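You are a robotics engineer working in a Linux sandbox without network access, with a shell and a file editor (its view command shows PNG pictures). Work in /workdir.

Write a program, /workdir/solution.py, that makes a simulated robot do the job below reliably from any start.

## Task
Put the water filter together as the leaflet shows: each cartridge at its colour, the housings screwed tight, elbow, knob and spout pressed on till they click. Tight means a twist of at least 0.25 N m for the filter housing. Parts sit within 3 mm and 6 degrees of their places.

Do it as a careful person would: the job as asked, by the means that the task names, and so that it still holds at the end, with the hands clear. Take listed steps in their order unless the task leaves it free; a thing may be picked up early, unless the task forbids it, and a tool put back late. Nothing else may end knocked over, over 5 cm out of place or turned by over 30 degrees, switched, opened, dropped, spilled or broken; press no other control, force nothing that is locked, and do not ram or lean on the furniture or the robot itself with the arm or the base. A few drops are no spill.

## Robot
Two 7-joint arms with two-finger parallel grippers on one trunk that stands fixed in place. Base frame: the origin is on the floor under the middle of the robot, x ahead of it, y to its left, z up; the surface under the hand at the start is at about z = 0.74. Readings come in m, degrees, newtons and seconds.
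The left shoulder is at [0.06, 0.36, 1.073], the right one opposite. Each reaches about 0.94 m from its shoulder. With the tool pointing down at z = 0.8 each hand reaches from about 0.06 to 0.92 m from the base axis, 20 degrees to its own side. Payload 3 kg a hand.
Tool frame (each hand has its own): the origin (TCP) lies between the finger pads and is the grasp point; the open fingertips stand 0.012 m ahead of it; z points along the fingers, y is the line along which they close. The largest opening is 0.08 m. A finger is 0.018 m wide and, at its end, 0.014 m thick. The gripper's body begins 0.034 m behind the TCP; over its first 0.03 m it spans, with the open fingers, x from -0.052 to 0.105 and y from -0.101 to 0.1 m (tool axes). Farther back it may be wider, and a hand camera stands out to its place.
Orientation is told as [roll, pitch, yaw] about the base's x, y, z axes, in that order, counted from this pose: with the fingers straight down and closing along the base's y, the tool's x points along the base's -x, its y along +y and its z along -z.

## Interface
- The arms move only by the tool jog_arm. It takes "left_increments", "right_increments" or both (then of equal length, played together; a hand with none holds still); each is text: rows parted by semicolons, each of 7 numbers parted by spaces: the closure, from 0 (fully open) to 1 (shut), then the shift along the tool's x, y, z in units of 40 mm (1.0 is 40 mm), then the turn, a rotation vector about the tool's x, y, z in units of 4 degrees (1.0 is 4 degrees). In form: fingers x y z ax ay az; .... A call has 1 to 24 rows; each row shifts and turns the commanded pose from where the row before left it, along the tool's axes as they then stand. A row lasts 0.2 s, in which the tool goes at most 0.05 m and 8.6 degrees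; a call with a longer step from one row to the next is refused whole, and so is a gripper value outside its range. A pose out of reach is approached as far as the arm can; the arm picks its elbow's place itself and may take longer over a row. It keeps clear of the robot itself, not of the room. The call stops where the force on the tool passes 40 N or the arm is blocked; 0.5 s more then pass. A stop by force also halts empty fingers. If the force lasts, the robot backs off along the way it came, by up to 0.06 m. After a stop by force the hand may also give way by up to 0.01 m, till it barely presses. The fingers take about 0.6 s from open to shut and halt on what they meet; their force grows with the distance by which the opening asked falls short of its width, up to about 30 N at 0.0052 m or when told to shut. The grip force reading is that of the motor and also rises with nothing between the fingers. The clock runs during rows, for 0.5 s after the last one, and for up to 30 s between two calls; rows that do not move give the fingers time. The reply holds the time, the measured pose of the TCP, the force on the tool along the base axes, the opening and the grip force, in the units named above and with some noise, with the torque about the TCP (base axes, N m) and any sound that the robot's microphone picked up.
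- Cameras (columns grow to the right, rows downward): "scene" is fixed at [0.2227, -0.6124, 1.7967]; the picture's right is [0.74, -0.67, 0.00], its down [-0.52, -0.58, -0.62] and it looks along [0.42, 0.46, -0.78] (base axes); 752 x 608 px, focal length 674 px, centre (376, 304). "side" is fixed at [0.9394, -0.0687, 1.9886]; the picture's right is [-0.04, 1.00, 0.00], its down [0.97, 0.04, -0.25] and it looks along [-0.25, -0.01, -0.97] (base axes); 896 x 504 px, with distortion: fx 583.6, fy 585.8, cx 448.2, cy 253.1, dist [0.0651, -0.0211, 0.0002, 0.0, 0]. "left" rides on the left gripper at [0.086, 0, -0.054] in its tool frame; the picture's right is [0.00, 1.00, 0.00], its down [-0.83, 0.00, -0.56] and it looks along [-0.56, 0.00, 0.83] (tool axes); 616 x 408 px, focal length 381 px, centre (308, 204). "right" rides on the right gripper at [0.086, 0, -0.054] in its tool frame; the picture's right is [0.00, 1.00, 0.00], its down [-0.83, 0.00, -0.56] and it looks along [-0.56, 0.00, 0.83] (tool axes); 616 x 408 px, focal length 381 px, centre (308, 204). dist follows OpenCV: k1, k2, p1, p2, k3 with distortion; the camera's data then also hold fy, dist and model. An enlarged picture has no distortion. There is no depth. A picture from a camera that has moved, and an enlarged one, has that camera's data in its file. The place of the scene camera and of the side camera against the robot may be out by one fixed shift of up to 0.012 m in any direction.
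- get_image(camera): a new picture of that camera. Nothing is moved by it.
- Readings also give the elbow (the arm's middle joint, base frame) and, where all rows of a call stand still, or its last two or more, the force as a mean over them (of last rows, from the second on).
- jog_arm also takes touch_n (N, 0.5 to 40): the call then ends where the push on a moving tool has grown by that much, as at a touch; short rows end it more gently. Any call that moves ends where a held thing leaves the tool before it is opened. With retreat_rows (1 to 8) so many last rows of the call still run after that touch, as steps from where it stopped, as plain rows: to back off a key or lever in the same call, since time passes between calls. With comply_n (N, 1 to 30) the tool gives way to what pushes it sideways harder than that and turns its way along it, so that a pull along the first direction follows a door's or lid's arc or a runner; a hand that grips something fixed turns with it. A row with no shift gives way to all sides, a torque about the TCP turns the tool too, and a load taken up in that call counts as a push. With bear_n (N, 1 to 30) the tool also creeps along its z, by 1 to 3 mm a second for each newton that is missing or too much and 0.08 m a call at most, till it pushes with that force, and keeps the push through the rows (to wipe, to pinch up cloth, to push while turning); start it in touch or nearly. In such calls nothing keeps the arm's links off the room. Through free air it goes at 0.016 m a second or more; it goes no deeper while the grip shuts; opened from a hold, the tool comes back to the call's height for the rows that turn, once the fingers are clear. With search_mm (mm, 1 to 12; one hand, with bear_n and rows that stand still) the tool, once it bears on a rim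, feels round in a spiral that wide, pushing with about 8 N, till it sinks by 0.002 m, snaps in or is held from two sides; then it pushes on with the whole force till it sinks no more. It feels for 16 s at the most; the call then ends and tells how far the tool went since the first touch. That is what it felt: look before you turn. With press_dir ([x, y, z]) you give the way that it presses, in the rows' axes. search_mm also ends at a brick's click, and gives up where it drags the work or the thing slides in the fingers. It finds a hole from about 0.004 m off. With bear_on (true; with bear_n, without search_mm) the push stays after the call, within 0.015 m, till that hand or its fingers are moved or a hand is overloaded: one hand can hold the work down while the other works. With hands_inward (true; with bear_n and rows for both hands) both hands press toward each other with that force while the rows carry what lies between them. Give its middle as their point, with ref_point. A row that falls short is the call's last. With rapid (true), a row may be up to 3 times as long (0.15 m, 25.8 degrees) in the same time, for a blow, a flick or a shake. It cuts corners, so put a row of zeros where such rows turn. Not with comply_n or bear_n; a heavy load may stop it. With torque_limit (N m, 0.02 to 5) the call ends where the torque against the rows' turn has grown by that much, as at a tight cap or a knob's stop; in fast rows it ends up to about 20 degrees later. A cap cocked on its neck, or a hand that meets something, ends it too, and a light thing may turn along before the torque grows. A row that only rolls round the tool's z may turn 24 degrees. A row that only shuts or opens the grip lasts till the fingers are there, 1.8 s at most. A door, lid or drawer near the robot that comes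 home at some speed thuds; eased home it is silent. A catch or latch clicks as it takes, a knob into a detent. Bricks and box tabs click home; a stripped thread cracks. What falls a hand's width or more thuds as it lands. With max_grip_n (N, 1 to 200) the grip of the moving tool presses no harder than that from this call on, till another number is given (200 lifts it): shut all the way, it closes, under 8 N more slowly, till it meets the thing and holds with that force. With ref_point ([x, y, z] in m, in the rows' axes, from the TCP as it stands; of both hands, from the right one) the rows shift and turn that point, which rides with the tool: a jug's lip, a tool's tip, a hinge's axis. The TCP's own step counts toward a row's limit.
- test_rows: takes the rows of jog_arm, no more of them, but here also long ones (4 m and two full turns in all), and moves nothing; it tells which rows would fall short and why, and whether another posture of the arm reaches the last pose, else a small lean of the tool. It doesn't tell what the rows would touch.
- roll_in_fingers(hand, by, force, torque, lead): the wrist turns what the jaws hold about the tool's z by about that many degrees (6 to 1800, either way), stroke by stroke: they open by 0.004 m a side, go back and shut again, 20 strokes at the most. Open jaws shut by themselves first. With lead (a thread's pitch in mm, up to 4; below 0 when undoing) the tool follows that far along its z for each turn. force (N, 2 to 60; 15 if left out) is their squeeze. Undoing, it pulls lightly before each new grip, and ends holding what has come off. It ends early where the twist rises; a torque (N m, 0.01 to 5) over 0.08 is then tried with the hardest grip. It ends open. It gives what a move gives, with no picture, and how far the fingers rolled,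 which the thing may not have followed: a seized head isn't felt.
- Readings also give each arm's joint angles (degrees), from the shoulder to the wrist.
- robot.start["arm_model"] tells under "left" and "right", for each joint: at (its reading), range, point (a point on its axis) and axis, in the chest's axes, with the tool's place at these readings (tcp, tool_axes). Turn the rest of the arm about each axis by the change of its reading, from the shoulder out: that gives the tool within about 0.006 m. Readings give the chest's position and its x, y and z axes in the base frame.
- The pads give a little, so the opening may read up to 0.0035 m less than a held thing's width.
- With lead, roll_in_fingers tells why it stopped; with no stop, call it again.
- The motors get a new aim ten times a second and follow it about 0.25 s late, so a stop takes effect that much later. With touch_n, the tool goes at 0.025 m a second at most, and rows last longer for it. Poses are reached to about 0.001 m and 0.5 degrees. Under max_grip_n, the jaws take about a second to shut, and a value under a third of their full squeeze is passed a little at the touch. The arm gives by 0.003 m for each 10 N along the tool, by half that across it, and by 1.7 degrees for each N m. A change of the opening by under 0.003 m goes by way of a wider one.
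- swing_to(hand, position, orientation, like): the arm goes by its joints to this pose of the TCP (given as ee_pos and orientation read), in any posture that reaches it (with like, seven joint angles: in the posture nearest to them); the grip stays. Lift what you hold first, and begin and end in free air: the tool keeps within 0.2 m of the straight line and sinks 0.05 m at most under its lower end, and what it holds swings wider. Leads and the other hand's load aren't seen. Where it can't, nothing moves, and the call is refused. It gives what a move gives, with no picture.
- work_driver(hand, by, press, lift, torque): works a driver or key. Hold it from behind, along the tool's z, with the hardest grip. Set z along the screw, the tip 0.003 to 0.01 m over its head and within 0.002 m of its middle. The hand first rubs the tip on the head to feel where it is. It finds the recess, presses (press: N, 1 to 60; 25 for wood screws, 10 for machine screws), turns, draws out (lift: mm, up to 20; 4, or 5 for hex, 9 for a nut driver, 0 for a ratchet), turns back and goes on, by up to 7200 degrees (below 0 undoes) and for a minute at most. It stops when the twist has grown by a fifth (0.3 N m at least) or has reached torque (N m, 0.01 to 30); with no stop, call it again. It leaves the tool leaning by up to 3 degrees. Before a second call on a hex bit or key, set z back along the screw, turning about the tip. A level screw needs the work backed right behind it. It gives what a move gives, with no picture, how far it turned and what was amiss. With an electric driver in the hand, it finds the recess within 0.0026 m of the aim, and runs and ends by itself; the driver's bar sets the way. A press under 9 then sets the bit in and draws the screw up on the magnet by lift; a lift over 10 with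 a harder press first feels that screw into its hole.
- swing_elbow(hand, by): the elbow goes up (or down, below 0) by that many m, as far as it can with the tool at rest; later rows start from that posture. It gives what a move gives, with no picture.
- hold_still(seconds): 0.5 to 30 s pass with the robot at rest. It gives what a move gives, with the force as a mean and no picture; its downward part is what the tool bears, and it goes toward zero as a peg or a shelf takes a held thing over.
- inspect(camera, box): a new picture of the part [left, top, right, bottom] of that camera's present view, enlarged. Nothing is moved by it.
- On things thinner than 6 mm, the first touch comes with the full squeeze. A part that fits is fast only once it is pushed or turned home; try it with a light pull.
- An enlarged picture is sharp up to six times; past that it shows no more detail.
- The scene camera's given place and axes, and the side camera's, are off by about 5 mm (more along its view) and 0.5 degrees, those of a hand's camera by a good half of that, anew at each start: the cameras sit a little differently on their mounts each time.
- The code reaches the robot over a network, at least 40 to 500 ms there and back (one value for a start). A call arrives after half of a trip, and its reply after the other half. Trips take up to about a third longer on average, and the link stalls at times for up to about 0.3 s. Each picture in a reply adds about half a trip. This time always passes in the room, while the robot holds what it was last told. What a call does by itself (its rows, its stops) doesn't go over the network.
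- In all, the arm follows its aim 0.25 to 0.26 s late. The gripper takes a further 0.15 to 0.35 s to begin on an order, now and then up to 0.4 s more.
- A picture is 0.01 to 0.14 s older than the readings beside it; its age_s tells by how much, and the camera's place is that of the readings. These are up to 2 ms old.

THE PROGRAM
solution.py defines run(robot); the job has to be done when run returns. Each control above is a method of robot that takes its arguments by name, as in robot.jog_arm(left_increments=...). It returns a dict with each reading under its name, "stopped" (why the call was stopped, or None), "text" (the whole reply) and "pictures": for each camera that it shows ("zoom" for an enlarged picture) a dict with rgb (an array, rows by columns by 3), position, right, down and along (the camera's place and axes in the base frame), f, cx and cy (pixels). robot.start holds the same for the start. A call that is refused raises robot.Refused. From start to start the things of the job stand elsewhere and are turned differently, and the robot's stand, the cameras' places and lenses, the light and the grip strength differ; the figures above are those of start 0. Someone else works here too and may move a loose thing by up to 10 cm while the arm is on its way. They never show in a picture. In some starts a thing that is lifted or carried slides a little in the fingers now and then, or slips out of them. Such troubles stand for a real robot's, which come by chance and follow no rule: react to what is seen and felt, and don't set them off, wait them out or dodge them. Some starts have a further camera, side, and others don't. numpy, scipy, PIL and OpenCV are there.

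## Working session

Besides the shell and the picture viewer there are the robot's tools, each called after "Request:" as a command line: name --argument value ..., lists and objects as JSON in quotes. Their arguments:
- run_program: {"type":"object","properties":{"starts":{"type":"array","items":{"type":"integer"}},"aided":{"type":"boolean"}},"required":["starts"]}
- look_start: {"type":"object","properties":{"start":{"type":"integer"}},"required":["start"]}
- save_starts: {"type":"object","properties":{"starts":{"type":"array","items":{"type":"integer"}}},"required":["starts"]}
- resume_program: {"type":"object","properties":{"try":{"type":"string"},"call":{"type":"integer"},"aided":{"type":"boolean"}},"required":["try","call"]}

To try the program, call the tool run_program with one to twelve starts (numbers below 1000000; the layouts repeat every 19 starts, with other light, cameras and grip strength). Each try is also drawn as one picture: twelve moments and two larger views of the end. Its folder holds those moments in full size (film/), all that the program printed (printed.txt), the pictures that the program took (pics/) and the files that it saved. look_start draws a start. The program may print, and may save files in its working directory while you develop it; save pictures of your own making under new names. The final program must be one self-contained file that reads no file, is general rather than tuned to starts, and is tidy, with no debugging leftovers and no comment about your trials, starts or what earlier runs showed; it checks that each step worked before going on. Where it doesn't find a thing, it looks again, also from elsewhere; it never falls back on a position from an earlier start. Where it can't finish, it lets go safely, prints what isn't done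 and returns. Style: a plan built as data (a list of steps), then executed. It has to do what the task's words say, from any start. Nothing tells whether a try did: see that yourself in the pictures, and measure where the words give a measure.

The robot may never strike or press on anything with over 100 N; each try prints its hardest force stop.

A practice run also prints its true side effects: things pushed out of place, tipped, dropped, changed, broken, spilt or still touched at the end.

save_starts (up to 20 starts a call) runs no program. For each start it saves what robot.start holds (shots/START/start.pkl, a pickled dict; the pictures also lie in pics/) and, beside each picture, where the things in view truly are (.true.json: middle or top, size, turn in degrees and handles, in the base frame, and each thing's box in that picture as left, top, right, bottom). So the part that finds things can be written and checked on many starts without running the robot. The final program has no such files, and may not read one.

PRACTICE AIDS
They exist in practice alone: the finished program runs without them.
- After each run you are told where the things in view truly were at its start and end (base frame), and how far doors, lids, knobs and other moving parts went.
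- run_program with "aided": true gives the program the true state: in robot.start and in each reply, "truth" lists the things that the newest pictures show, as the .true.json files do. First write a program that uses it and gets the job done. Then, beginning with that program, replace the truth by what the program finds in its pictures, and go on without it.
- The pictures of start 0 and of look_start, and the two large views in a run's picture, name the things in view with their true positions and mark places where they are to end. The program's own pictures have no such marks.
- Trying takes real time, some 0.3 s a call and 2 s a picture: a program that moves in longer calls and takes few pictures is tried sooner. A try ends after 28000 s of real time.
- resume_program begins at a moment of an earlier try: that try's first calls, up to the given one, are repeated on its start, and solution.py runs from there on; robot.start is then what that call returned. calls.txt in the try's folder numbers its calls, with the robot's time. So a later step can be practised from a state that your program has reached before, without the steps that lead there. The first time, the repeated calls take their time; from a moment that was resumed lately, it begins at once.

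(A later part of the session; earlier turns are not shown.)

```bash
cd /workdir; wc -l src/*.py dev/*; cat src/10_geometry.py src/20_shapes.py src/30_arm.py
```

```text
   207 src/10_geometry.py
   263 src/20_shapes.py
   214 src/30_arm.py
   283 src/40_vision.py
    41 src/50_plan.py
   171 src/60_scene.py
   284 src/70_planner.py
   169 src/80_worker.py
   284 src/85_fitter.py
    29 dev/base.pkl
     0 dev/cal.pkl
    11 dev/ed.py
     3 dev/exp.sh
   110 dev/harness.py
     8 dev/jt.py
     3 dev/lg
    60 dev/lib.py
     3 dev/ln
   106 dev/meas.py
     8 dev/meas2.py
    34 dev/meas3.py
    19 dev/meas4.py
    10 dev/mkdata.py
     9 dev/plan_all.sh
    12 dev/replay.py
     3 dev/sm
    20 dev/t1.py
     9 dev/t2.py
    15 dev/t_base.py
     9 dev/t_drift.py
    12 dev/t_load.py
    32 dev/t_parts.py
    19 dev/t_plan.py
    16 dev/t_scene.py
     4 dev/t_show.py
    19 dev/t_show2.py
    10 dev/t_show3.py
    13 dev/t_tight.py
    15 dev/t_top.py
    14 dev/t_watch.py
    21 dev/t_why.py
  2572 total
"""Puts the water filter together as its leaflet shows.

Everything is found with the two hand cameras, by fitting the outlines of the parts' known shapes.
PLAN lists the leaflet's steps.  Each step is repeated until the part is seen (and, where the task
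asks for it, felt) to be home: find it, choose a hand and a grasp, carry it, fit it, check it.
A part that cannot go home in one move is first stood upright on a free spot.

Poses are 4 x 4 matrices in the robot's base frame, in metres; shapes are written in millimetres.
"""
from dataclasses import dataclass, field, replace
from functools import cache, cached_property

import cv2
import numpy as np
from scipy.linalg import block_diag
from scipy.spatial.transform import Rotation

MM = 1e-3
TABLE = 0.74
X, Y, Z = np.eye(3)
POINTING_DOWN = np.diag([-1.0, 1.0, -1.0, 1.0])


class Trouble(Exception):
    """A move or a check went wrong; the step may be tried again."""


# ---------------------------------------------------------------------------------------- geometry

def norm(v):
    return np.linalg.norm(v, axis=-1)


def unit(v):
    v = np.asarray(v, float)
    return v / (norm(v)[..., None] + 1e-12)


def dot(a, b):
    return np.einsum("...i,...i->...", a, b)


def frame(position=(0, 0, 0), axes=np.eye(3)):
    position, axes = np.asarray(position, float), np.asarray(axes, float)
    pose = np.zeros(np.broadcast_shapes(position.shape[:-1], axes.shape[:-2]) + (4, 4))
    pose[..., :3, :3], pose[..., :3, 3], pose[..., 3, 3] = axes, position, 1
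    return pose


def spin(vector):
    """The turn by a rotation vector in radians."""
    vector = np.asarray(vector, float)
    axes = Rotation.from_rotvec(vector.reshape(-1, 3)).as_matrix()
    return frame(axes=axes.reshape(vector.shape + (3,)))


def turn(axis, degrees):
    return spin(np.radians(np.asarray(degrees, float))[..., None] * axis)


def turn_vector(pose):
    axes = pose[..., :3, :3]
    return Rotation.from_matrix(axes.reshape(-1, 3, 3)).as_rotvec().reshape(axes.shape[:-1])


def inverse(pose):
    axes = np.swapaxes(pose[..., :3, :3], -1, -2)
    return frame(-(axes @ pose[..., :3, 3:])[..., 0], axes)


def origin(pose):
    return pose[..., :3, 3]


def rotated(pose, vectors):
    return np.asarray(vectors, float) @ np.swapaxes(pose[..., :3, :3], -1, -2)


def placed(pose, points):
    points = np.asarray(points, float)
    return rotated(pose, points) + (origin(pose)[..., None, :] if points.ndim > 1 else origin(pose))


def moved(pose, by):
    return frame(by) @ pose


def about(point, rotation):
    return frame(point) @ rotation @ frame(-np.asarray(point))


def blend(a, b, share):
    share = np.asarray(share, float)[..., None]
    axes = (spin(share * turn_vector(b @ inverse(a))) @ a)[..., :3, :3]
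    return frame(origin(a) + share * (origin(b) - origin(a)), axes)


def apart(a, b):
    """How far two poses differ, in metres and in degrees."""
    return norm(origin(a) - origin(b)), np.degrees(norm(turn_vector(a @ inverse(b))))


def angle(a, b):
    return np.degrees(np.arccos(np.clip(dot(unit(a), unit(b)), -1, 1)))


def wrapped(degrees):
    return (degrees + 180) % 360 - 180


def heading(pose):
    return np.degrees(np.arctan2(pose[..., 1, 0] - pose[..., 0, 1], pose[..., 0, 0] + pose[..., 1, 1]))


def tilt(pose):
    return angle(pose[..., :3, 2], Z)


def grid(*ranges):
    return np.stack(np.meshgrid(*ranges, indexing="ij"), -1).reshape(-1, len(ranges))


class Solids:
    """Rods (end, end, radius, bore) and boxes (pose, half sizes)."""

    def __init__(self, rods=(), boxes=()):
        self.rods, self.boxes = list(rods), list(boxes)

    def __add__(self, other):
        return Solids(self.rods + other.rods, self.boxes + other.boxes)

    def at(self, pose):
        return Solids([(placed(pose, a), placed(pose, b), *radii) for a, b, *radii in self.rods],
                      [(pose @ box, half) for box, half in self.boxes])

    def distance(self, points, horizon=0.1):
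        """Signed distance from each point to the nearest solid, up to the horizon."""
        flat = np.ascontiguousarray(points.reshape(-1, 3).T, np.float32)
        nearest = np.full(flat.shape[1], horizon, np.float32)
        if not flat.size:
            return nearest.reshape(points.shape[:-1])
        low, high = flat.min(1) - horizon, flat.max(1) + horizon
        for a, b, radius, bore in self.rods:
            if (np.minimum(a, b) - radius > high).any() or (np.maximum(a, b) + radius < low).any():
                continue
            offset = flat - np.float32((a + b) / 2)[:, None]
            along = np.float32(unit(b - a)) @ offset
            side = np.sqrt(np.maximum(np.einsum("ij,ij->j", offset, offset) - along ** 2, 0)) - np.float32(radius)
            if bore:
                side = np.maximum(side, np.float32(bore - radius) - side)
            end = np.abs(along) - np.float32(norm(b - a) / 2)
            outside = np.sqrt(np.maximum(side, 0) ** 2 + np.maximum(end, 0) ** 2)
            np.minimum(nearest, outside + np.minimum(np.maximum(side, end), 0), out=nearest)
        for box, half in self.boxes:
            span = np.abs(box[:3, :3]) @ half
            if (origin(box) - span > high).any() or (origin(box) + span < low).any():
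                continue
            over = np.abs(np.float32(box[:3, :3].T) @ (flat - np.float32(origin(box))[:, None]))
            over -= np.float32(half)[:, None]
            inside = np.minimum(over.max(0), 0)
            np.maximum(over, 0, out=over)
            np.minimum(nearest, np.sqrt(np.einsum("ij,ij->j", over, over)) + inside, out=nearest)
        return nearest.reshape(points.shape[:-1])

    @cached_property
    def bounds(self):
        """A ball around each rod: centres and radii."""
        ends = np.array([rod[:2] for rod in self.rods]).reshape(-1, 2, 3)
        return ends.mean(1), np.hypot(norm(ends[:, 1] - ends[:, 0]) / 2, [rod[2] for rod in self.rods])

    def hide(self, points, eye, grow=-0.4 * MM):
        """Which of the points lie behind a solid, seen from the eye."""
        rays, hidden = eye - points, np.zeros(len(points), bool)
        centres, radii = self.bounds
        sights = unit(rays)
        offsets = eye - centres
        misses = dot(offsets, offsets) - (np.maximum(sights @ offsets.T, 0) ** 2).max(0, initial=0)
        for index in np.flatnonzero(misses < radii ** 2):
            a, b, radius, bore = self.rods[index]
            axis, offset = unit(b - a), points - a
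            height, rise = offset @ axis, rays @ axis + 1e-12
            across = dot(rays, rays) - rise ** 2 + 1e-12
            mixed = dot(offset, rays) - height * rise
            root = mixed ** 2 - across * (dot(offset, offset) - height ** 2)
            width, hollow = (np.sqrt(np.maximum(root + across * r ** 2, 0)) for r in (radius + grow, bore and bore - grow))
            ends = (-grow - height) / rise, (norm(b - a) + grow - height) / rise
            for near, far in (-width, -hollow), (hollow, width):
                enter = np.maximum((near - mixed) / across, np.minimum(*ends))
                leave = np.minimum((far - mixed) / across, np.maximum(*ends))
                hidden |= np.maximum(enter, 0) < np.minimum(leave, 1)
        for box, half in self.boxes:
            offset, step = (points - origin(box)) @ box[:3, :3], rays @ box[:3, :3] + 1e-12
            faces = (-half - grow - offset) / step, (half + grow - offset) / step
            enter, leave = np.minimum(*faces).max(-1), np.maximum(*faces).min(-1)
            hidden |= np.maximum(enter, 0) < np.minimum(leave, 1)
        return hidden


def block(xs, ys, zs, pose=np.eye(4)):
    """A box between the given bounds in millimetres."""
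    bounds = np.array([xs, ys, zs], float) * MM
    return pose @ frame(bounds.mean(1)), np.abs(bounds[:, 1] - bounds[:, 0]) / 2


def rod(a, b, radius, bore=0):
    """A rod from its measures in millimetres."""
    return np.array(a) * MM, np.array(b) * MM, radius * MM, bore * MM


# ------------------------------------------------------------------------------------------ shapes

LEANS = np.array([-90, -75, -60, -45, -30, -20, -10, 0, 10, 20, 30, 45, 60, 75, 90])
STEEP = tuple(LEANS[np.abs(LEANS) >= 45])
AZIMUTHS = np.arange(0, 360, 10)


@dataclass
class Pinch:
    """Where the pads meet a part (mm): the height on the place's axis, the width, and how near the fingertips."""
    height: float
    width: float
    depth: float
    cost: float = 0
    place: np.ndarray = field(default_factory=frame)
    azimuths: tuple = tuple(AZIMUTHS)
    leans: tuple = tuple(LEANS)

    def grasps(self):
        """The tool's poses in the part's frame, for every lean and azimuth."""
        leaning = self.place @ frame(self.height * MM * Z) @ turn(Y, -LEANS) @ POINTING_DOWN
        return turn(Z, AZIMUTHS) @ (leaning @ frame(-self.depth * MM * Z))[:, None]


def end_to_end(length, depth):
    """The pinches of a drum by its two flat ends."""
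    return [Pinch(0, length, depth, cost=1.5, place=frame(length / 2 * MM * Z) @ turn(X, way), leans=(0,))
            for way in (-90, 90)]


class Shape:
    """A rigid thing: its sampled edges, coloured spots and solids, how it may rest and be pinched.

    Twins are turns that leave it looking nearly the same.
    """

    def __init__(self, name, spacing=3.5):
        self.name, self.spacing = name, spacing
        self.edges = np.zeros((0, 7))
        self.spots, self.colours = np.zeros((0, 3)), []
        self.solids, self.opaque = Solids(), Solids()
        self.rests = []
        self.twins = [np.eye(4)]
        self.pinches, self.stands = [], True

    def add_edges(self, points, tangents, radius=0):
        rows = np.column_stack([points * MM, unit(tangents + 0 * points), np.full(len(points), radius * MM)])
        self.edges = np.vstack([self.edges, rows])

    def line(self, a, b, radius=0, density=1):
        a, b = np.array([a, b], float)
        count = max(round(density * norm(b - a) / self.spacing), 2)
        self.add_edges(a + (b - a) * (np.arange(count)[:, None] + 0.5) / count, b - a, radius)

    def polygon(self, *corners):
        for a, b in zip(corners, corners[1:] + corners[:1]):
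            self.line(a, b)

    def circle(self, centre, radius, axis=Z):
        count = int(np.clip(2 * np.pi * radius / self.spacing, 12, 36))
        spokes = rotated(turn(axis, np.arange(count) * 360 / count), Y)
        self.add_edges(centre + radius * spokes, np.cross(axis, spokes))

    def tube(self, a, b, radius, bore=0, clear=False):
        for side in radius, -radius:
            self.line(a, b, side, density=0.4 if clear else 1)
        for solids in [self.solids] + [self.opaque] * (not clear):
            solids.rods.append(rod(a, b, radius, bore))

    def drum(self, bottom, top, radius, bore=0, at=(0, 0)):
        self.tube((*at, bottom), (*at, top), radius, bore)
        for height in bottom, top:
            for edge in filter(None, (radius, bore)):
                self.circle((*at, height), edge)

    def paint(self, colour, *points):
        self.spots = np.vstack([self.spots, np.array(points) * MM])
        self.colours += [colour] * len(points)

    def may_rest(self, headings=(0,), lean=0, roll=0, floor=4):
        attitude = turn(Y, lean) @ turn(Z, roll)
        lowest = min([min(a[2], b[2]) - r * norm(unit(b - a)[:2]) for a, b, r, _ in self.solids.at(attitude).rods
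                      if not self.solids.boxes], default=0)
        middle = rotated(attitude, self.middle)
        attitude = moved(attitude, [-middle[0], -middle[1], TABLE + floor * MM - lowest])
        self.rests.append(turn(Z, headings) @ attitude)

    @cached_property
    def middle(self):
        return (self.edges[:, :3].min(0) + self.edges[:, :3].max(0)) / 2

    @cached_property
    def skin(self):
        """A cloud of points on the surface."""
        points = np.vstack([self.outline(np.eye(4), 10 * side)[0] for side in (X, Y)])
        return np.pad(points[np.unique(np.round(points / 0.007), axis=0, return_index=True)[1]], [(0, 0), (0, 1)])

    @property
    def upside_down(self):
        return about(self.middle, turn(X, 180))

    def outline(self, pose, eye):
        """Points and tangents of the edges and silhouettes, as seen from the eye."""
        points, tangents = placed(pose, self.edges[:, :3]), rotated(pose, self.edges[:, 3:6])
        radii = self.edges[:, 6:]
        sight = eye - points
        sight -= tangents * dot(sight, tangents)[:, None]
        sine = np.minimum(np.abs(radii) / (norm(sight)[:, None] + 1e-9), 1)
        sight = unit(sight)
        points = points + radii * np.sqrt(1 - sine ** 2) * np.cross(tangents, sight) + np.abs(radii) * sine * sight
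        return points, tangents


def all_round(step):
    return np.arange(0, 360, step)


BOARD, PEDESTAL, DECK = 8, 18, 34
NECKS = {"white": (28, 85), "black": (28, 0), "blue": (28, -85)}
PORT, STEM, POST = (-40, 100), (-40, 0), (-40, -100)


def base_shape():
    shape = Shape("base")
    shape.solids.boxes.append(block((-67.5, 67.5), (-135, 135), (0, DECK)))
    for colour, (x, y) in NECKS.items():
        shape.polygon((-15.5, y - 15, DECK), (-4.5, y - 15, DECK), (-4.5, y + 15, DECK), (-15.5, y + 15, DECK))
        shape.paint(colour, (-10, y - 8, DECK), (-10, y + 8, DECK))
        shape.tube((x, y, DECK), (x, y, 53), 22.75, 19.15)
        shape.tube((x, y, DECK), (x, y, 52), 4.5)
        for height, radius in (53, 22.45), (53, 19.15), (52, 4.5):
            shape.circle((x, y, height), radius)
    shape.drum(DECK, 49, 11, 7.4, PORT)
    shape.drum(DECK, 37.5, 9, at=STEM)
    for place, bottom, top, radius in (STEM, 37.5, 54, 4), (POST, DECK, 56, 6):
        shape.tube((*place, bottom), (*place, top), radius)
        shape.circle((*place, top - 0.5), radius - 0.5)
    shape.may_rest(np.arange(-30, 31, 3), floor=0)
    return shape


def board_shape(*fixtures):
    shape = Shape("board", spacing=12)
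    shape.solids = Solids([rod((x, y, BOARD), (x, y, top), radius) for x, y, top, radius in fixtures],
                          [block((-150, 150), (-122.5, 122.5), (0, BOARD))])
    shape.polygon(*[(150 * x, 122.5 * y, BOARD) for x, y in ((-1, -1), (1, -1), (1, 1), (-1, 1))])
< truncated lines 399-407 >
...)),
                           block((150, 190), (-211, 211), (0, 262))]
    shape.solids.rods.append(rod((3, -208, 4), (3, 208, 4), 8))
    shape.polygon((0, -210, 3), (148, -210, 262), (148, 210, 262), (0, 210, 3))
    shape.paint("white", *grid([12], [-195, 0, 195], [24]))
    return shape


def ring_shape():
    shape = Shape("ring")
    shape.drum(0, 4.7, 28, 23.4)
    for start, radius, height in (0, 24.4, 1), (15, 27, 3.7), (30, 27, 1), (45, 24.4, 3.7):
        shape.paint("red", *rotated(turn(Z, start + all_round(60)), [radius, 0, height]))
    for floor in 4, PEDESTAL, DECK:
        shape.may_rest(floor=floor)
    shape.pinches = [Pinch(2.4, 56, 7), Pinch(2.4, 56, 10.7, cost=0.8)]
    return shape


def cartridge_shape(colour):
    shape = Shape(f"{colour} cartridge")
    shape.drum(0, 7, 17.8)
    shape.tube((0, 0, 7), (0, 0, 88), 17.15)
    shape.drum(88, 95, 17.8)
    shape.circle((0, 0, 0), 6.3)
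    shape.circle((0, 0, 95), 6.3)
    shape.paint(colour, *grid([-8, 8], [-8, 8], [9, 47, 86]))
    shape.may_rest()
    shape.may_rest(np.arange(0, 180, 9), lean=90)
    shape.may_rest(all_round(12), lean=60)
    shape.pinches = [Pinch(77, 34.5, 2), Pinch(55, 34.5, 3, cost=0.5)]
    return shape


def housing_shape():
    shape = Shape("housing")
    shape.drum(0, 16, 28, 23)
    shape.tube((0, 0, 16), (0, 0, 88), 27.3, 23, clear=True)
    shape.drum(88, 107.5, 27.7)
    shape.paint("white", *grid([-14, 14], [-14, 14], [98]), (0, 0, 104), *rotated(turn(Z, all_round(90)), [25, 0, 8]))
    shape.may_rest()
    shape.may_rest(all_round(9), lean=90, floor=2)
    shape.twins.append(shape.upside_down)
    shape.pinches = [Pinch(98, 55.4, 2), Pinch(72, 54.6, 3, cost=0.5),
                     Pinch(99, 56, 2, cost=0.8, place=shape.upside_down, leans=STEEP),
                     Pinch(65, 54.6, 3, cost=0.8, place=shape.upside_down, leans=STEEP)]
    return shape


def strainer_shape():
    shape = Shape("strainer", spacing=2.5)
    shape.drum(0, 28, 6.5)
    shape.paint("brass", (0, 0, 6), (0, 0, 13), (0, 0, 20), (0, 0, 26))
    shape.may_rest()
    shape.may_rest(np.arange(0, 180, 20), lean=90)
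    shape.pinches = [Pinch(23, 13, 7), Pinch(21, 13, 11, cost=0.8)]
    return shape


def elbow_shape():
    shape = Shape("elbow", spacing=3)
    shape.drum(0, 40.5, 15)
    for solids in shape.solids, shape.opaque:
        solids.rods.append(rod((0, 0, 40.5), (0, 0, 43), 12.5))
    shape.tube((14, 0, 35.5), (27, 0, 35.5), 7)
    shape.tube((27, 0, 35.5), (31, 0, 35.5), 7.5)
    shape.circle((27, 0, 35.5), 7.5, X)
    shape.circle((31, 0, 35.5), 7.5, X)
    shape.paint("white", (0, 0, 12), (0, 0, 25), (0, 0, 38), (18, 0, 35.5))
    shape.paint("blue", (29.5, -3, 35.5), (29.5, 3, 35.5))
    shape.may_rest(all_round(15))
    for roll in -70, 70, 180:
        shape.may_rest(all_round(15), lean=90, roll=roll, floor=0)
    shape.twins = list(turn(Z, all_round(30)))
    shape.pinches = [Pinch(28, 30, 3), Pinch(14, 30, 5, cost=0.4),
                     *[Pinch(35.5, 46, 4, cost=0.6, place=frame(8 * MM * X) @ turn(Z, way), azimuths=(0,))
                       for way in (-90, 90)], *end_to_end(43, 8)]
    return shape


def knob_shape():
    shape = Shape("knob", spacing=3)
    shape.drum(0, 23.5, 14.8)
    shape.paint("black", *grid([-7, 7], [-7, 7], [7, 18]))
    shape.may_rest()
    shape.may_rest(all_round(45), lean=30, floor=0)
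    shape.may_rest(np.arange(0, 180, 30), lean=90)
    shape.pinches = [Pinch(15, 30, 4)]
    return shape


def spout_shape():
    shape = Shape("spout", spacing=4)
    shape.drum(0, 30, 13)
    bend = [(23 - 23 * np.cos(a), 0, 118 + 23 * np.sin(a)) for a in np.radians([0, 30, 60, 90])]
    path = [(0, 0, 34), *bend, *[(57 - x, 0, z) for x, _, z in bend[::-1]], (57, 0, 107)]
    for a, b in zip(path, path[1:]):
        shape.tube(a, b, 4.85)
    shape.circle(path[-1], 4.85)
    shape.paint("shiny", (0, 0, 8), (0, 0, 22), (0, 0, 55), (0, 0, 85), *path[1::2])
    shape.may_rest(all_round(12))
    for roll in -90, 90:
        shape.may_rest(all_round(6), lean=92, roll=roll)
    shape.pinches = [Pinch(19, 26, 3), Pinch(50, 9.7, 3, cost=0.3), Pinch(75, 9.7, 4.5, cost=0.6),
                     Pinch(100, 9.7, 6.5, cost=1.5), Pinch(119, 9.7, 4, cost=0.5, azimuths=(0, 180)), *end_to_end(30, 19)]
    shape.stands = False
    return shape

# -------------------------------------------------------------------------------------------- arms

FULL_OPENING = 0.08
FINGERTIP = 0.012
CAMERA_MOUNT = frame([0.086, 0, -0.054], np.array([[0, 1, 0], [-0.8272, 0, -0.5619], [-0.5619, 0, 0.8272]]).T)


def balls(radius, xs, ys, zs):
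    centres = grid(xs, ys, zs)
    return np.column_stack([centres, np.full(len(centres), radius)]) * MM


FINGER = np.vstack([balls(3, [-6, 0, 6], [3, 11], [9]), balls(5, [-4.5, 4.5], [5, 9.5], [2.5, -5]),
                    balls(8, [-3, 3], [14], [-14]), balls(8, [-3, 3], [18], [-24])])
PALM = np.vstack([balls(17, [-3, 3], np.linspace(-85, 85, 13), [-51]),
                  balls(30, [0], np.linspace(-78, 78, 7), [-82]),
                  balls(32, [0], [-80, -45, 45, 75], [-118]),
                  balls(8, [-46, -34], [-10, 0, 10], [-46]), balls(9, [-45], [-9, 9], [-58, -70, -80]),
                  balls(20, [93], [0], [-64]), balls(11, [72], [0], [-76]), balls(11, [55], [0], [-86]),
                  balls(12, [40], [0], [-94]), balls(52, [0], [0], [-140, -175]), balls(62, [0], [0], [-225])])


def finger_balls(opening):
    one = FINGER + [0, opening / 2, 0, 0]
    return np.vstack([one, one * [1, -1, 1, 1]])


def pad_points(opening):
    return balls(0, np.linspace(-8, 8, 5), [opening / 2 / MM], np.linspace(-8, 10, 5))


def gaps(solids, poses, cloud):
    """The least gap between the solids and a cloud of balls, for each of the cloud's poses."""
    return (solids.distance(placed(poses, cloud[:, :3])) - cloud[:, 3]).min(-1)


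def lean_and_roll(tool):
    """Splits the tool's attitude into a roll about the vertical (degrees) and a lean after it."""
    attitude = tool @ POINTING_DOWN
    roll = heading(attitude)
    return turn_vector(attitude @ turn(Z, -roll)), roll


class Linkage:
    """Forward and inverse kinematics of one arm."""

    def __init__(self, model, chest):
        self.known = np.radians(model["at"])
        self.limits = np.radians(model["range"])
        self.points, self.axes = np.array(model["point"]) + chest, unit(model["axis"])
        self.tool = frame(np.array(model["tcp"]) + chest, unit(model["tool_axes"]).T)
        self.shoulder = self.points[0]
        self.cross = np.array([np.cross(np.eye(3), axis) for axis in self.axes])
        self.limits += np.radians([[8, -8], [5, -5], [8, -8], [38, -8], [8, -8], [8, -8], [10, -10]])

    def forward(self, joints):
        """The tool's pose and the joints' points and axes."""
        change = (joints - self.known)[..., None, None]
        turns = np.eye(3) + np.sin(change) * self.cross + (1 - np.cos(change)) * (self.cross @ self.cross)
        links = frame(self.points - (turns @ self.points[..., None])[..., 0], turns)
        pose, points, axes = frame(np.zeros(joints.shape[:-1] + (3,))), [], []
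        for i in range(7):
            pose = pose @ links[..., i, :, :]
            points.append(placed(pose, self.points[i]))
            axes.append(rotated(pose, self.axes[i]))
        return pose @ self.tool, np.stack(points, -2), np.stack(axes, -2)

    def natural(self, tools):
        """A plain, elbow-up posture near each pose."""
        wrist = placed(tools, [0, 0, -0.2]) - self.shoulder
        bearing = np.degrees(np.arctan2(wrist[:, 1], wrist[:, 0]))
        joints = np.tile([0.0, 15, 0, 110, 0, 55, 0], (len(tools), 1))
        joints[:, 0] = bearing * self.axes[0, 2]
        last = (lean_and_roll(tools)[1] - bearing) * np.sign(self.axes[6] @ self.tool[:3, 2] * -1)
        middle = np.degrees(self.limits[6].mean())
        joints[:, 6] = middle + wrapped(last - middle)
        return np.radians(joints)

    def solve(self, tools, joints=None, rounds=30):
        """Joint angles for each pose, and which poses they reach."""
        joints = self.natural(tools) if joints is None else joints.copy()
        for i in range(rounds + 1):
            pose, points, axes = self.forward(joints)
            error = np.hstack([origin(tools) - origin(pose), 0.3 * turn_vector(tools @ inverse(pose))])
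            if i == rounds:
                return joints, norm(error) < 0.7 * MM
            jacobian = np.concatenate([np.cross(axes, origin(pose)[:, None] - points), 0.3 * axes], -1)
            jacobian *= np.where((joints <= self.limits[:, 0]) | (joints >= self.limits[:, 1]), 0.3, 1)[..., None]
            relax = -joints * [0, 0, 0.2, 0, 0, 0, 0] * (i < rounds - 12)
            error -= (relax[:, None] @ jacobian)[:, 0]
            normal = np.swapaxes(jacobian, 1, 2) @ jacobian + 3e-4 * np.eye(6)
            step = (jacobian @ np.linalg.solve(normal, error[..., None]))[..., 0] + relax
            step /= np.maximum(np.abs(step).max(1, keepdims=True) / 0.35, 1)
            joints = np.clip(joints + step, *self.limits.T)

    def forearm_gap(self, joints, solids):
        points = self.forward(joints)[1]
        shares = np.array([0, 0.2, 0.4, 0.7])[:, None]
        centres = points[:, None, 5] * (1 - shares) + points[:, None, 3] * shares
        return (solids.distance(centres, 0.2) - [0.085, 0.09, 0.08, 0.07]).min(1)

    def strain(self, joints):
        """Grows for postures near a limit, a stretched elbow or a straight wrist."""
        degrees = np.degrees(joints)
        room = np.degrees(np.minimum(joints - self.limits[:, 0], self.limits[:, 1] - joints))
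        return ((np.clip(1 - room / 18, 0, 1) ** 2).sum(1) + np.clip(1 - degrees[:, 5] / 25, 0, 1.5)
                + (degrees[:, 4] / 70) ** 2 + (degrees[:, 2] / 60) ** 2)


class Arm:
    """One arm: its readings, what it holds, and the calls that move it."""

    def __init__(self, robot, name, readings):
        self.robot, self.name, self.readings = robot, name, readings
        self.linkage = Linkage(robot.start["arm_model"][name], np.array(robot.start["chest position"]))
        self.side = np.sign(self.linkage.shoulder[1])
        self.home = frame(self.linkage.shoulder + [0.29, 0.04 * self.side, 0.05]) @ POINTING_DOWN
        self.closure = 0.0
        self.mount, self.lens = CAMERA_MOUNT, np.eye(4)
        self.load, self.hold, self.heard = None, np.eye(4), ""

    def read(self, what):
        return np.array(self.readings[f"{self.name}_{what}"], float)

    @property
    def tool(self):
        axes = Rotation.from_euler("xyz", self.read("orientation"), degrees=True).as_matrix()
        return frame(self.read("ee_pos"), axes) @ POINTING_DOWN

    @property
    def opening(self):
        return float(self.read("grip_width"))

    @property
    def joints(self):
        return np.radians(self.read("joint angles"))

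    def cloud(self):
        """Balls that fill the hand and its load, in the tool's frame."""
        hand = np.vstack([PALM, finger_balls(max(self.opening, (1 - self.closure) * FULL_OPENING))])
        if not self.load:
            return hand
        return np.vstack([hand, np.pad(placed(self.hold, self.load.shape.skin[:, :3]), [(0, 0), (0, 1)])])

    def rows(self, poses):
        """The jog rows, as text, that lead from where the tool is through the poses."""
        steps = inverse(np.array([self.tool, *poses[:-1]])) @ np.array(poses)
        numbers = np.column_stack([np.full(len(steps), self.closure),
                                   origin(steps) / 0.04, np.degrees(turn_vector(steps)) / 4])
        return {f"{self.name}_increments": "; ".join(" ".join(f"{v:.5f}" for v in row) for row in numbers)}

    def play(self, poses, rest=0, **options):
        """Goes through the poses, one a row, and rests for some rows.  Returns why it stopped short, if it did."""
        poses = list(poses) + [poses[-1]] * rest
        for first in range(0, len(poses), 24):
            batch = poses[first:first + 24]
            reply = self.robot.jog_arm(**self.rows(batch), **options)
            self.readings.update(reply)
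            self.heard += reply.get("heard") or ""
            shift, swivel = apart(self.tool, batch[-1])
            if reply["stopped"] or shift > 0.012 or swivel > 6:
                return reply["stopped"] or "fell short"
        return None

    def line(self, poses, stride=0.047, twist=8.2):
        """The way from where the tool is through the poses, cut into rows."""
        way = [self.tool]
        for pose in np.reshape(poses, (-1, 4, 4)):
            shift, swivel = apart(way[-1], pose)
            count = int(np.ceil(max(shift / stride, swivel / twist, 1)))
            way += list(blend(way[-1], pose, np.arange(1, count + 1) / count))
        return way[1:]

    def go(self, poses, stride=0.047, rest=0, **options):
        return self.play(self.line(poses, stride), rest, **options)

    def shift(self, by, stride=0.012, rest=0, **options):
        return self.go(moved(self.tool, by), stride, rest, **options)

    def steer(self, goal, way, point=np.zeros(3), **options):
        """Goes along the way to the goal in short steps, each of which mends part of a riding point's offset."""
        count = int(np.ceil(max(abs(dot(placed(goal, point) - placed(self.tool, point), way)) / 0.0056, 1)))
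        for left in range(count, 0, -1):
            now = placed(self.tool, point)
            error = placed(goal, point) - now
            ahead = dot(error, way) * way
            gain = np.interp(norm(error - ahead), [0.5 * MM, 2 * MM], [0.5, 0.85])
            level = about(now, spin(gain * turn_vector(goal @ inverse(self.tool)))) @ self.tool
            stopped = self.go(moved(level, ahead / left + gain * (error - ahead)), **options)
            if stopped:
                return stopped
        return None

    def grip(self, opening, **options):
        self.closure = float(np.clip(1 - opening / FULL_OPENING, 0, 1))
        return self.play([self.tool], **options)

    def wait(self, seconds=0.5):
        self.readings.update(self.robot.hold_still(seconds=seconds))

    def swing(self, goal, joints, splits=2):
        """Goes to the goal by the joints; in halves, if the robot finds the way too wide."""
        orientation = Rotation.from_matrix((goal @ POINTING_DOWN)[:3, :3]).as_euler("xyz", degrees=True)
        try:
            self.readings.update(self.robot.swing_to(hand=self.name, position=origin(goal).tolist(),
                                                     orientation=orientation.tolist(), like=np.degrees(joints).tolist()))
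        except self.robot.Refused:
            if not splits:
                raise
            halfway = (self.joints + joints) / 2
            return (self.swing(self.linkage.forward(halfway)[0], halfway, splits - 1)
                    or self.swing(goal, joints, splits - 1))
        return self.readings["stopped"]
```

```bash
cd /workdir; cat src/40_vision.py src/50_plan.py
```

```text
# ------------------------------------------------------------------------------------------ vision

def ramp(value, low, high):
    return np.clip((value - low) / (high - low), 0, 1)


def likeness(colour, tone):
    """How well tones (log colour over the table's grey) match a colour, from 0 to 1."""
    red, green, blue = np.moveaxis(tone, -1, 0)
    neutral = ramp(np.abs(red - blue), 0.45, 0.2)
    return {"red": lambda: ramp(red - green, 0.45, 0.75),
            "blue": lambda: ramp(blue - red, 0.25, 0.6),
            "wood": lambda: ramp(red - blue, 0.3, 0.55),
            "brass": lambda: ramp(green - blue, 0.65, 1.0),
            "black": lambda: neutral * ramp(green, -0.3, -0.65),
            "white": lambda: neutral * ramp(green, -0.25, 0.15),
            "shiny": lambda: ramp(green, -0.8, -0.4) * (0.5 + 0.5 * neutral)}[colour]()


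def camera_pose(picture):
    axes = Rotation.from_matrix(np.array([picture[key] for key in ("right", "down", "along")]).T)
    return frame(picture["position"], axes.as_matrix())


class View:
    """One picture from a hand's camera, with the fingers that stand in it."""

    def __init__(self, picture, arm):
        self.arm, self.mount = arm, camera_pose(picture)
        self.tool, self.opening = self.mount @ inverse(arm.mount), arm.opening
        self.focus, self.centre = picture["f"], np.array([picture["cx"], picture["cy"]]) - 0.5
        self.rgb = cv2.GaussianBlur(np.asarray(picture["rgb"], np.float32), (0, 0), 0.7)
        self.size = np.array(self.rgb.shape[1::-1])
        pixels = self.rgb[::6, ::6].reshape(-1, 3) + 10
        self.grey = np.median(pixels[np.argsort(np.ptp(pixels, axis=1) / pixels.sum(1))[:len(pixels) // 2]], 0)
        self.free = np.ones(self.rgb.shape[:2], np.uint8)
        cloud = finger_balls(arm.opening)
        cloud = np.vstack([cloud, cloud[cloud[:, 2] < -0.02] + [0, 0, -0.01, 0.003]])
        centres, local = self.project(placed(self.tool, cloud[:, :3]))
        for centre, radius in zip(centres, (cloud[:, 3] + 1.5 * MM) * self.focus * norm(local) / local[:, 2] ** 2):
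            cv2.circle(self.free, tuple(np.int32(centre).tolist()), int(radius), 0, -1)

    @property
    def camera(self):
        return self.mount @ self.arm.lens

    def project(self, points):
        local = placed(inverse(self.camera), points)
        return local[..., :2] / np.maximum(local[..., 2:], 0.01) * self.focus + self.centre, local

    def shows(self, points, *screens):
        pixels, local = self.project(points)
        shown = (local[:, 2] > 0.03) & (pixels > 4).all(1) & (pixels < self.size - 5).all(1)
        between_fingers = np.abs(dot(points[shown] - origin(self.tool), self.tool[:3, 1])) < self.opening / 2 + 2 * MM
        shown[shown] = between_fingers | (self.free[tuple(np.int32(pixels[shown]).T[::-1])] > 0)
        for solids in screens:
            if shown.any():
                shown[shown] = ~solids.hide(points[shown], origin(self.camera))
        return shown

    def sample(self, pixels):
        maps = np.float32(pixels).reshape(len(pixels), -1, 2)
        return cv2.remap(self.rgb, maps, None, cv2.INTER_LINEAR, borderMode=cv2.BORDER_REPLICATE).reshape(
            pixels.shape[:-1] + (3,))

    def tone(self, rgb):
        return np.log((rgb + 10) / self.grey)

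    def edges_near(self, pixels, normals, reach):
        """For each pixel, the offset along its normal to the likeliest edge, and that edge's clarity."""
        stride = max(1.0, np.median(reach) / 5)
        steps = stride * np.arange(-int(2 * reach.max() / stride) - 3, int(2 * reach.max() / stride) + 4)
        sideways = normals[:, ::-1] * [1.5, -1.5] * stride
        line = pixels[:, None] + steps[:, None] * normals[:, None]
        left, middle, right = (self.sample(line + k * sideways[:, None]) for k in (-1, 0, 1))
        profile = (left + middle + right) / 3
        slope = norm(profile[:, 2:] - profile[:, :-2])
        strength = np.maximum(slope - 0.67 * norm(left - right)[:, 1:-1], 0) / (profile[:, 1:-1].mean(-1) + 40)
        clarity = strength ** 2 / (strength ** 2 + 0.06 ** 2)
        peaks = (slope[:, 1:-1] >= slope[:, :-2]) & (slope[:, 1:-1] > slope[:, 2:])
        merit = peaks * (clarity * strength ** 0.25)[:, 1:-1] * np.exp(-0.5 * (steps[2:-2] / reach[:, None]) ** 2)
        rows, best = np.arange(len(pixels)), merit.argmax(1) + 1
        before, at, after = (slope[rows, best + k] for k in (-1, 0, 1))
        fraction = np.clip(0.5 * (before - after) / np.minimum(before - 2 * at + after, -1e-6), -1, 1)
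        return steps[best + 1] + stride * fraction, clarity[rows, best] * (merit.max(1) > 0)

    def match(self, shape, pose, reach, screens):
        """Pairs the shape's visible outline with the picture's edges."""
        points, tangents = shape.outline(pose, origin(self.camera))
        shown = self.shows(points, shape.opaque.at(pose), screens)
        if shown.sum() < 4:
            return None
        pixels, local = self.project(points[shown])
        along = (self.project(points[shown] + 1e-4 * tangents[shown])[0] - pixels) / 1e-4
        normals, grain = unit(along)[:, ::-1] * [1, -1], local[:, 2] / self.focus
        offsets, clarity = self.edges_near(pixels, normals, np.maximum(reach / grain, 0.8))
        pull = np.column_stack([normals, -dot(normals, local[:, :2]) / local[:, 2]])
        return Match(shown, points[shown], local, pull, offsets * grain, clarity, grain, norm(along) * grain)


@dataclass
class Match:
    shown: np.ndarray
    points: np.ndarray
    local: np.ndarray
    pull: np.ndarray
    offsets: np.ndarray
    clarity: np.ndarray
    grain: np.ndarray
    lengths: np.ndarray

    @property
    def agreement(self):
        return self.clarity * np.exp(-0.5 * (self.offsets / np.hypot(0.5 * MM, 0.7 * self.grain)) ** 2)


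def fit(shape, pose, views, reaches, slack, screens, axes=np.eye(4), calibrate=()):
    """Moves the shape till its outline lies on the edges of the views.

    The reaches (mm) say how far edges are sought in each round.  The slack (mm, degrees; one value or
    one for each of the axes) says how far the pose may be out.  Arms in calibrate get their lens fitted too.
    """
    stiffness = block_diag(*[axes[:3, :3] / (np.ones(3) * value) ** 2 @ axes[:3, :3].T
                             for value in (np.multiply(slack[0], MM), np.radians(slack[1]))],
                           *[np.eye(3) / (4 * MM) ** 2, np.eye(3) / np.radians(0.6) ** 2] * len(calibrate))
    start = pose
    for reach in np.array(reaches) * MM:
        pivot, rows, offsets, weights, spreads = placed(pose, shape.middle), [], [], [], []
        for view in views:
            match = view.match(shape, pose, reach, screens)
            if match:
                pull = rotated(view.camera, match.pull)
                lens = -np.hstack([match.pull, np.cross(match.local, match.pull)])
                rows.append(np.hstack([pull, np.cross(match.points - pivot, pull)]
                                      + [lens * (arm is view.arm) for arm in calibrate]))
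                offsets.append(match.offsets)
                weights.append(match.clarity)
                spreads.append(np.hypot(0.35 * reach, 0.4 * match.grain))
        if not rows:
            break
        rows, offsets, weights, spreads = map(np.concatenate, (rows, offsets, weights, spreads))
        drift = np.concatenate([pivot - placed(start, shape.middle), turn_vector(pose @ inverse(start))]
                               + [np.r_[origin(arm.lens), turn_vector(arm.lens)] for arm in calibrate])
        step = np.zeros(len(drift))
        for width in 3, 2, 1.5, 1.5:
            trust = 0.2 * weights / spreads ** 2 / (1 + ((offsets - rows @ step) / (width * spreads)) ** 2) ** 2
            step = np.linalg.solve((rows.T * trust) @ rows + stiffness, rows.T @ (trust * offsets) - stiffness @ drift)
        pose = moved(about(pivot, spin(step[3:6])) @ pose, step[:3])
        for arm, change in zip(calibrate, step[6:].reshape(-1, 6)):
            arm.lens = arm.lens @ frame(change[:3]) @ spin(change[3:])
    return pose


def support(shape, pose, views, screens, whole=True):
    """The share of the shape's outline that the views bear out; if whole, what is hidden counts against it."""
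    found, sought, exposed = np.zeros((3, len(shape.edges)))
    for view in views:
        exposed += view.shows(shape.outline(pose, origin(view.camera))[0], shape.opaque.at(pose))
        match = view.match(shape, pose, 0.8 * MM, screens)
        if match:
            found[match.shown] += match.agreement
            sought[match.shown] += 1
    if not whole:
        return found.sum() / (sought.sum() + 3)
    covered = np.minimum(sought, 2).sum() / (np.minimum(exposed, 2).sum() + 1)
    return found.sum() / (sought.sum() + 0.1 * len(shape.edges)) * min(1.2 * covered, 1)


def colouring(shape, pose, views, screens):
    """How far the shape's visible spots have their colours; each colour counts alike."""
    points, colours = placed(pose, shape.spots), np.array(shape.colours)
    shown = np.array([view.shows(points, screens) for view in views])
    tones = np.array([view.tone(view.sample(view.project(points)[0])) for view in views])
    return np.mean([likeness(colour, tones[shown & (colours == colour)]).sum()
                    / (0.5 + (shown & (colours == colour)).sum()) for colour in set(shape.colours)])


def merit(shape, pose, views, screens, whole=True):
    return support(shape, pose, views, screens, whole) * np.sqrt(colouring(shape, pose, views, screens))


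def evidence(shape, pose, views, screens):
    """To choose between nearby poses: the length of outline that is borne out, less a part of what is not."""
    matches = filter(None, (view.match(shape, pose, 0.8 * MM, screens) for view in views))
    length = sum((match.agreement - 0.25) @ np.minimum(match.lengths, 1) for match in matches)
    return max(length, 2) * (0.2 + colouring(shape, pose, views, screens)) ** 2


WIDE, NEAR, FINE = (7, 5, 3, 2, 1.5, 1, 1), (3, 2, 1.4, 1, 0.7, 0.5), (1.2, 0.8, 0.5, 0.4)


def ranked(shape, guesses, views, screens, slack=(8, 12), reaches=WIDE):
    """The guesses, fitted, as (merit, pose), the best first."""
    found = []
    for guess in guesses:
        useful = [view for view in views if view.shows(placed(guess, shape.edges[::4, :3])).any()]
        if useful:
            pose = fit(shape, guess, useful, reaches, slack, screens)
            found.append((merit(shape, pose, useful, screens), pose))
    return sorted(found, key=lambda pair: -pair[0])


def likeliest(shape, guesses, views, screens, slack):
    """The best of nearby guesses, fitted, and its merit by what can be seen of it.  Upright is likelier than aslant."""
    poses = [fit(shape, guess, views, WIDE[1:] + FINE, slack, screens) for guess in guesses]
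    pose = max(poses, key=lambda pose: evidence(shape, pose, views, screens) * np.interp(tilt(pose), [3, 7], [1, 0.75]))
    return merit(shape, pose, views, screens, whole=False), pose


class Chart:
    """The views laid over each other on level planes, to scan the table for a shape."""

    CELL, LAYER, MARGIN = 4 * MM, 6 * MM, 52
    CORNER, CELLS = np.array([0.28, -0.76]), np.array([184, 390])

    def __init__(self, views):
        self.views, self.layers = views, {}

    def layer(self, level, colour=None):
        """At one height: the likeness to a colour, or else the edges as vectors of doubled angle."""
        if (level, colour) not in self.layers:
            fine = self.CORNER + (grid(*map(np.arange, 2 * self.CELLS)) - 0.5) * self.CELL / 2
            total, weights = 0, 0.15
            for view in self.views:
                plane = frame([*fine[0], TABLE + level * self.LAYER])
                local = (inverse(view.camera) @ plane)[:3, [1, 0, 3]] * [self.CELL / 2, self.CELL / 2, 1]
                warp = np.vstack([local[:2] * view.focus + view.centre[:, None] * local[2], local[2]])
                rgb, free = (cv2.warpPerspective(image, warp, tuple(2 * self.CELLS[::-1]), flags=cv2.WARP_INVERSE_MAP | 1)
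                             for image in (view.rgb, view.free))
                eye = np.float32(origin(view.camera) - origin(plane))
                xs, ys = (np.arange(n, dtype=np.float32) * np.float32(self.CELL) for n in self.CELLS)
                steepness = eye[2] ** 2 / (eye[2] ** 2 + (xs[:, None] - eye[0]) ** 2 + (ys - eye[1]) ** 2)
                weight = cv2.erode(free, np.ones((5, 5)))[::2, ::2] * steepness ** 2
                if colour:
                    value = likeness(colour, view.tone(self.halved(rgb)))[None]
                else:
                    dx, dy = (cv2.Sobel(rgb, -1, *order, scale=0.25) for order in ((0, 1), (1, 0)))
                    xx, yy, xy, light = (cv2.transform(image, np.ones((1, 3))) for image in (dx * dx, dy * dy, dx * dy, rgb))
                    scale = xx + yy + (0.1 * (light / 3 + 40)) ** 2
                    value = np.array([self.halved(cv2.GaussianBlur(part / scale, (0, 0), 0.9)) for part in (xx - yy, 2 * xy)])
                total, weights = total + weight * value, weights + weight
            self.layers[level, colour] = np.pad(np.float32(total / weights), [(0, 0)] + [(self.MARGIN,) * 2] * 2)
        return self.layers[level, colour]

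    @staticmethod
    def halved(image):
        return cv2.resize(image, None, fx=0.5, fy=0.5, interpolation=cv2.INTER_AREA)

    def under(self, point, colour=None):
        i, j = np.int32(np.round(point[:2] / self.CELL)) + self.MARGIN
        return self.layer(round((point[2] - TABLE) / self.LAYER), colour)[:, i:i + self.CELLS[0], j:j + self.CELLS[1]]

    def rating(self, shape, rest):
        """For every cell, how well the shape matches when it rests there."""
        zenith = 50 * Z
        points, tangents = shape.outline(rest, zenith)
        chosen = np.flatnonzero((np.abs(tangents[:, 2]) < 0.55) & ~shape.opaque.at(rest).hide(points, zenith))
        chosen = chosen[np.unique(np.linspace(0, len(chosen) - 1, 60).astype(int))]
        edges = np.zeros(self.CELLS, np.float32)
        for point, (x, y) in zip(points[chosen], unit(tangents[chosen, :2])):
            for part, factor in zip(self.under(point), (y * y - x * x, -2 * x * y)):
                cv2.scaleAdd(part, factor / len(chosen), edges, edges)
        colours = [self.under(point, colour)[0] for point, colour in zip(placed(rest, shape.spots), shape.colours)]
        return edges * (0.15 + np.mean(colours, 0))

    def candidates(self, shape, taken, count):
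        """For each way of resting, the likeliest poses that keep out of the solids that are taken."""
        cells = np.pad(self.CORNER + grid(*map(np.arange, self.CELLS)) * self.CELL, [(0, 0), (0, 1)])
        for rests in shape.rests:
            found, marks = [], []
            vacant = taken.distance(cells + placed(rests[0], shape.middle) + 3 * MM * Z, 0.01).reshape(self.CELLS) > 0
            for rest in rests:
                rating = self.rating(shape, rest) * vacant
                peaks = np.flatnonzero((rating == cv2.dilate(rating, np.ones((7, 7)))) & (rating > 0))
                found += [(rating.flat[k], moved(rest, cells[k])) for k in peaks[np.argsort(-rating.flat[peaks])[:count]]]
            for _, pose in sorted(found, key=lambda pair: -pair[0]):
                mark = placed(pose, shape.spots)
                if len(marks) < count and all(norm(mark - other).max() > 0.015 for other in marks) \
                        and taken.distance(mark).min() > -6 * MM:
                    marks.append(mark)
                    yield pose


# ---------------------------------------------------------------------------------------- the plan

@dataclass(frozen=True)
class Step:
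    """One part onto its seat.

    Heights (mm over the table) are those of the part's underside: where it meets the seat's rim, under which
    it counts as on the seat, down to which the hand brings it, and where it ends.
    """
    name: str
    shape: Shape
    spot: tuple
    rim: float
    seated: float
    let_go: float
    home: float
    finish: str
    facing: float = None


BASE, LEAFLET = base_shape(), leaflet_shape()
CARTRIDGE_BOARD = board_shape(*[(x, -55, 21, 25) for x in (-95, 0, 95)])
HOUSING_BOARD = board_shape((-112, 54, 21, 11), (107, 76, 30, 6))
RING, HOUSING, STRAINER = ring_shape(), housing_shape(), strainer_shape()
ELBOW, KNOB, SPOUT = elbow_shape(), knob_shape(), spout_shape()
CARTRIDGES = {colour: cartridge_shape(colour) for colour in NECKS}

PLAN = [
    *[Step(f"sealing ring over the {colour} neck", RING, spot, rim=53, seated=37, let_go=41, home=34, finish="lay")
      for colour, spot in NECKS.items()],
    *[Step(f"{colour} cartridge at its colour", CARTRIDGES[colour], spot, rim=53, seated=38, let_go=34, home=34,
           finish="lay") for colour, spot in NECKS.items()],
    *[Step(f"housing screwed tight over the {colour} cartridge", HOUSING, spot, rim=53, seated=51, let_go=48, home=39,
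           finish="screw") for colour, spot in NECKS.items()],
    Step("strainer in the inlet", STRAINER, PORT, rim=49, seated=44, let_go=38, home=34, finish="lay"),
    Step("elbow clicked onto the inlet", ELBOW, PORT, rim=49, seated=44, let_go=34, home=34, finish="click", facing=90),
    Step("knob clicked onto its stem", KNOB, STEM, rim=54, seated=48, let_go=37.5, home=37.5, finish="click"),
    Step("spout clicked onto its post", SPOUT, POST, rim=56, seated=48, let_go=34, home=34, finish="click", facing=-90),
]
```

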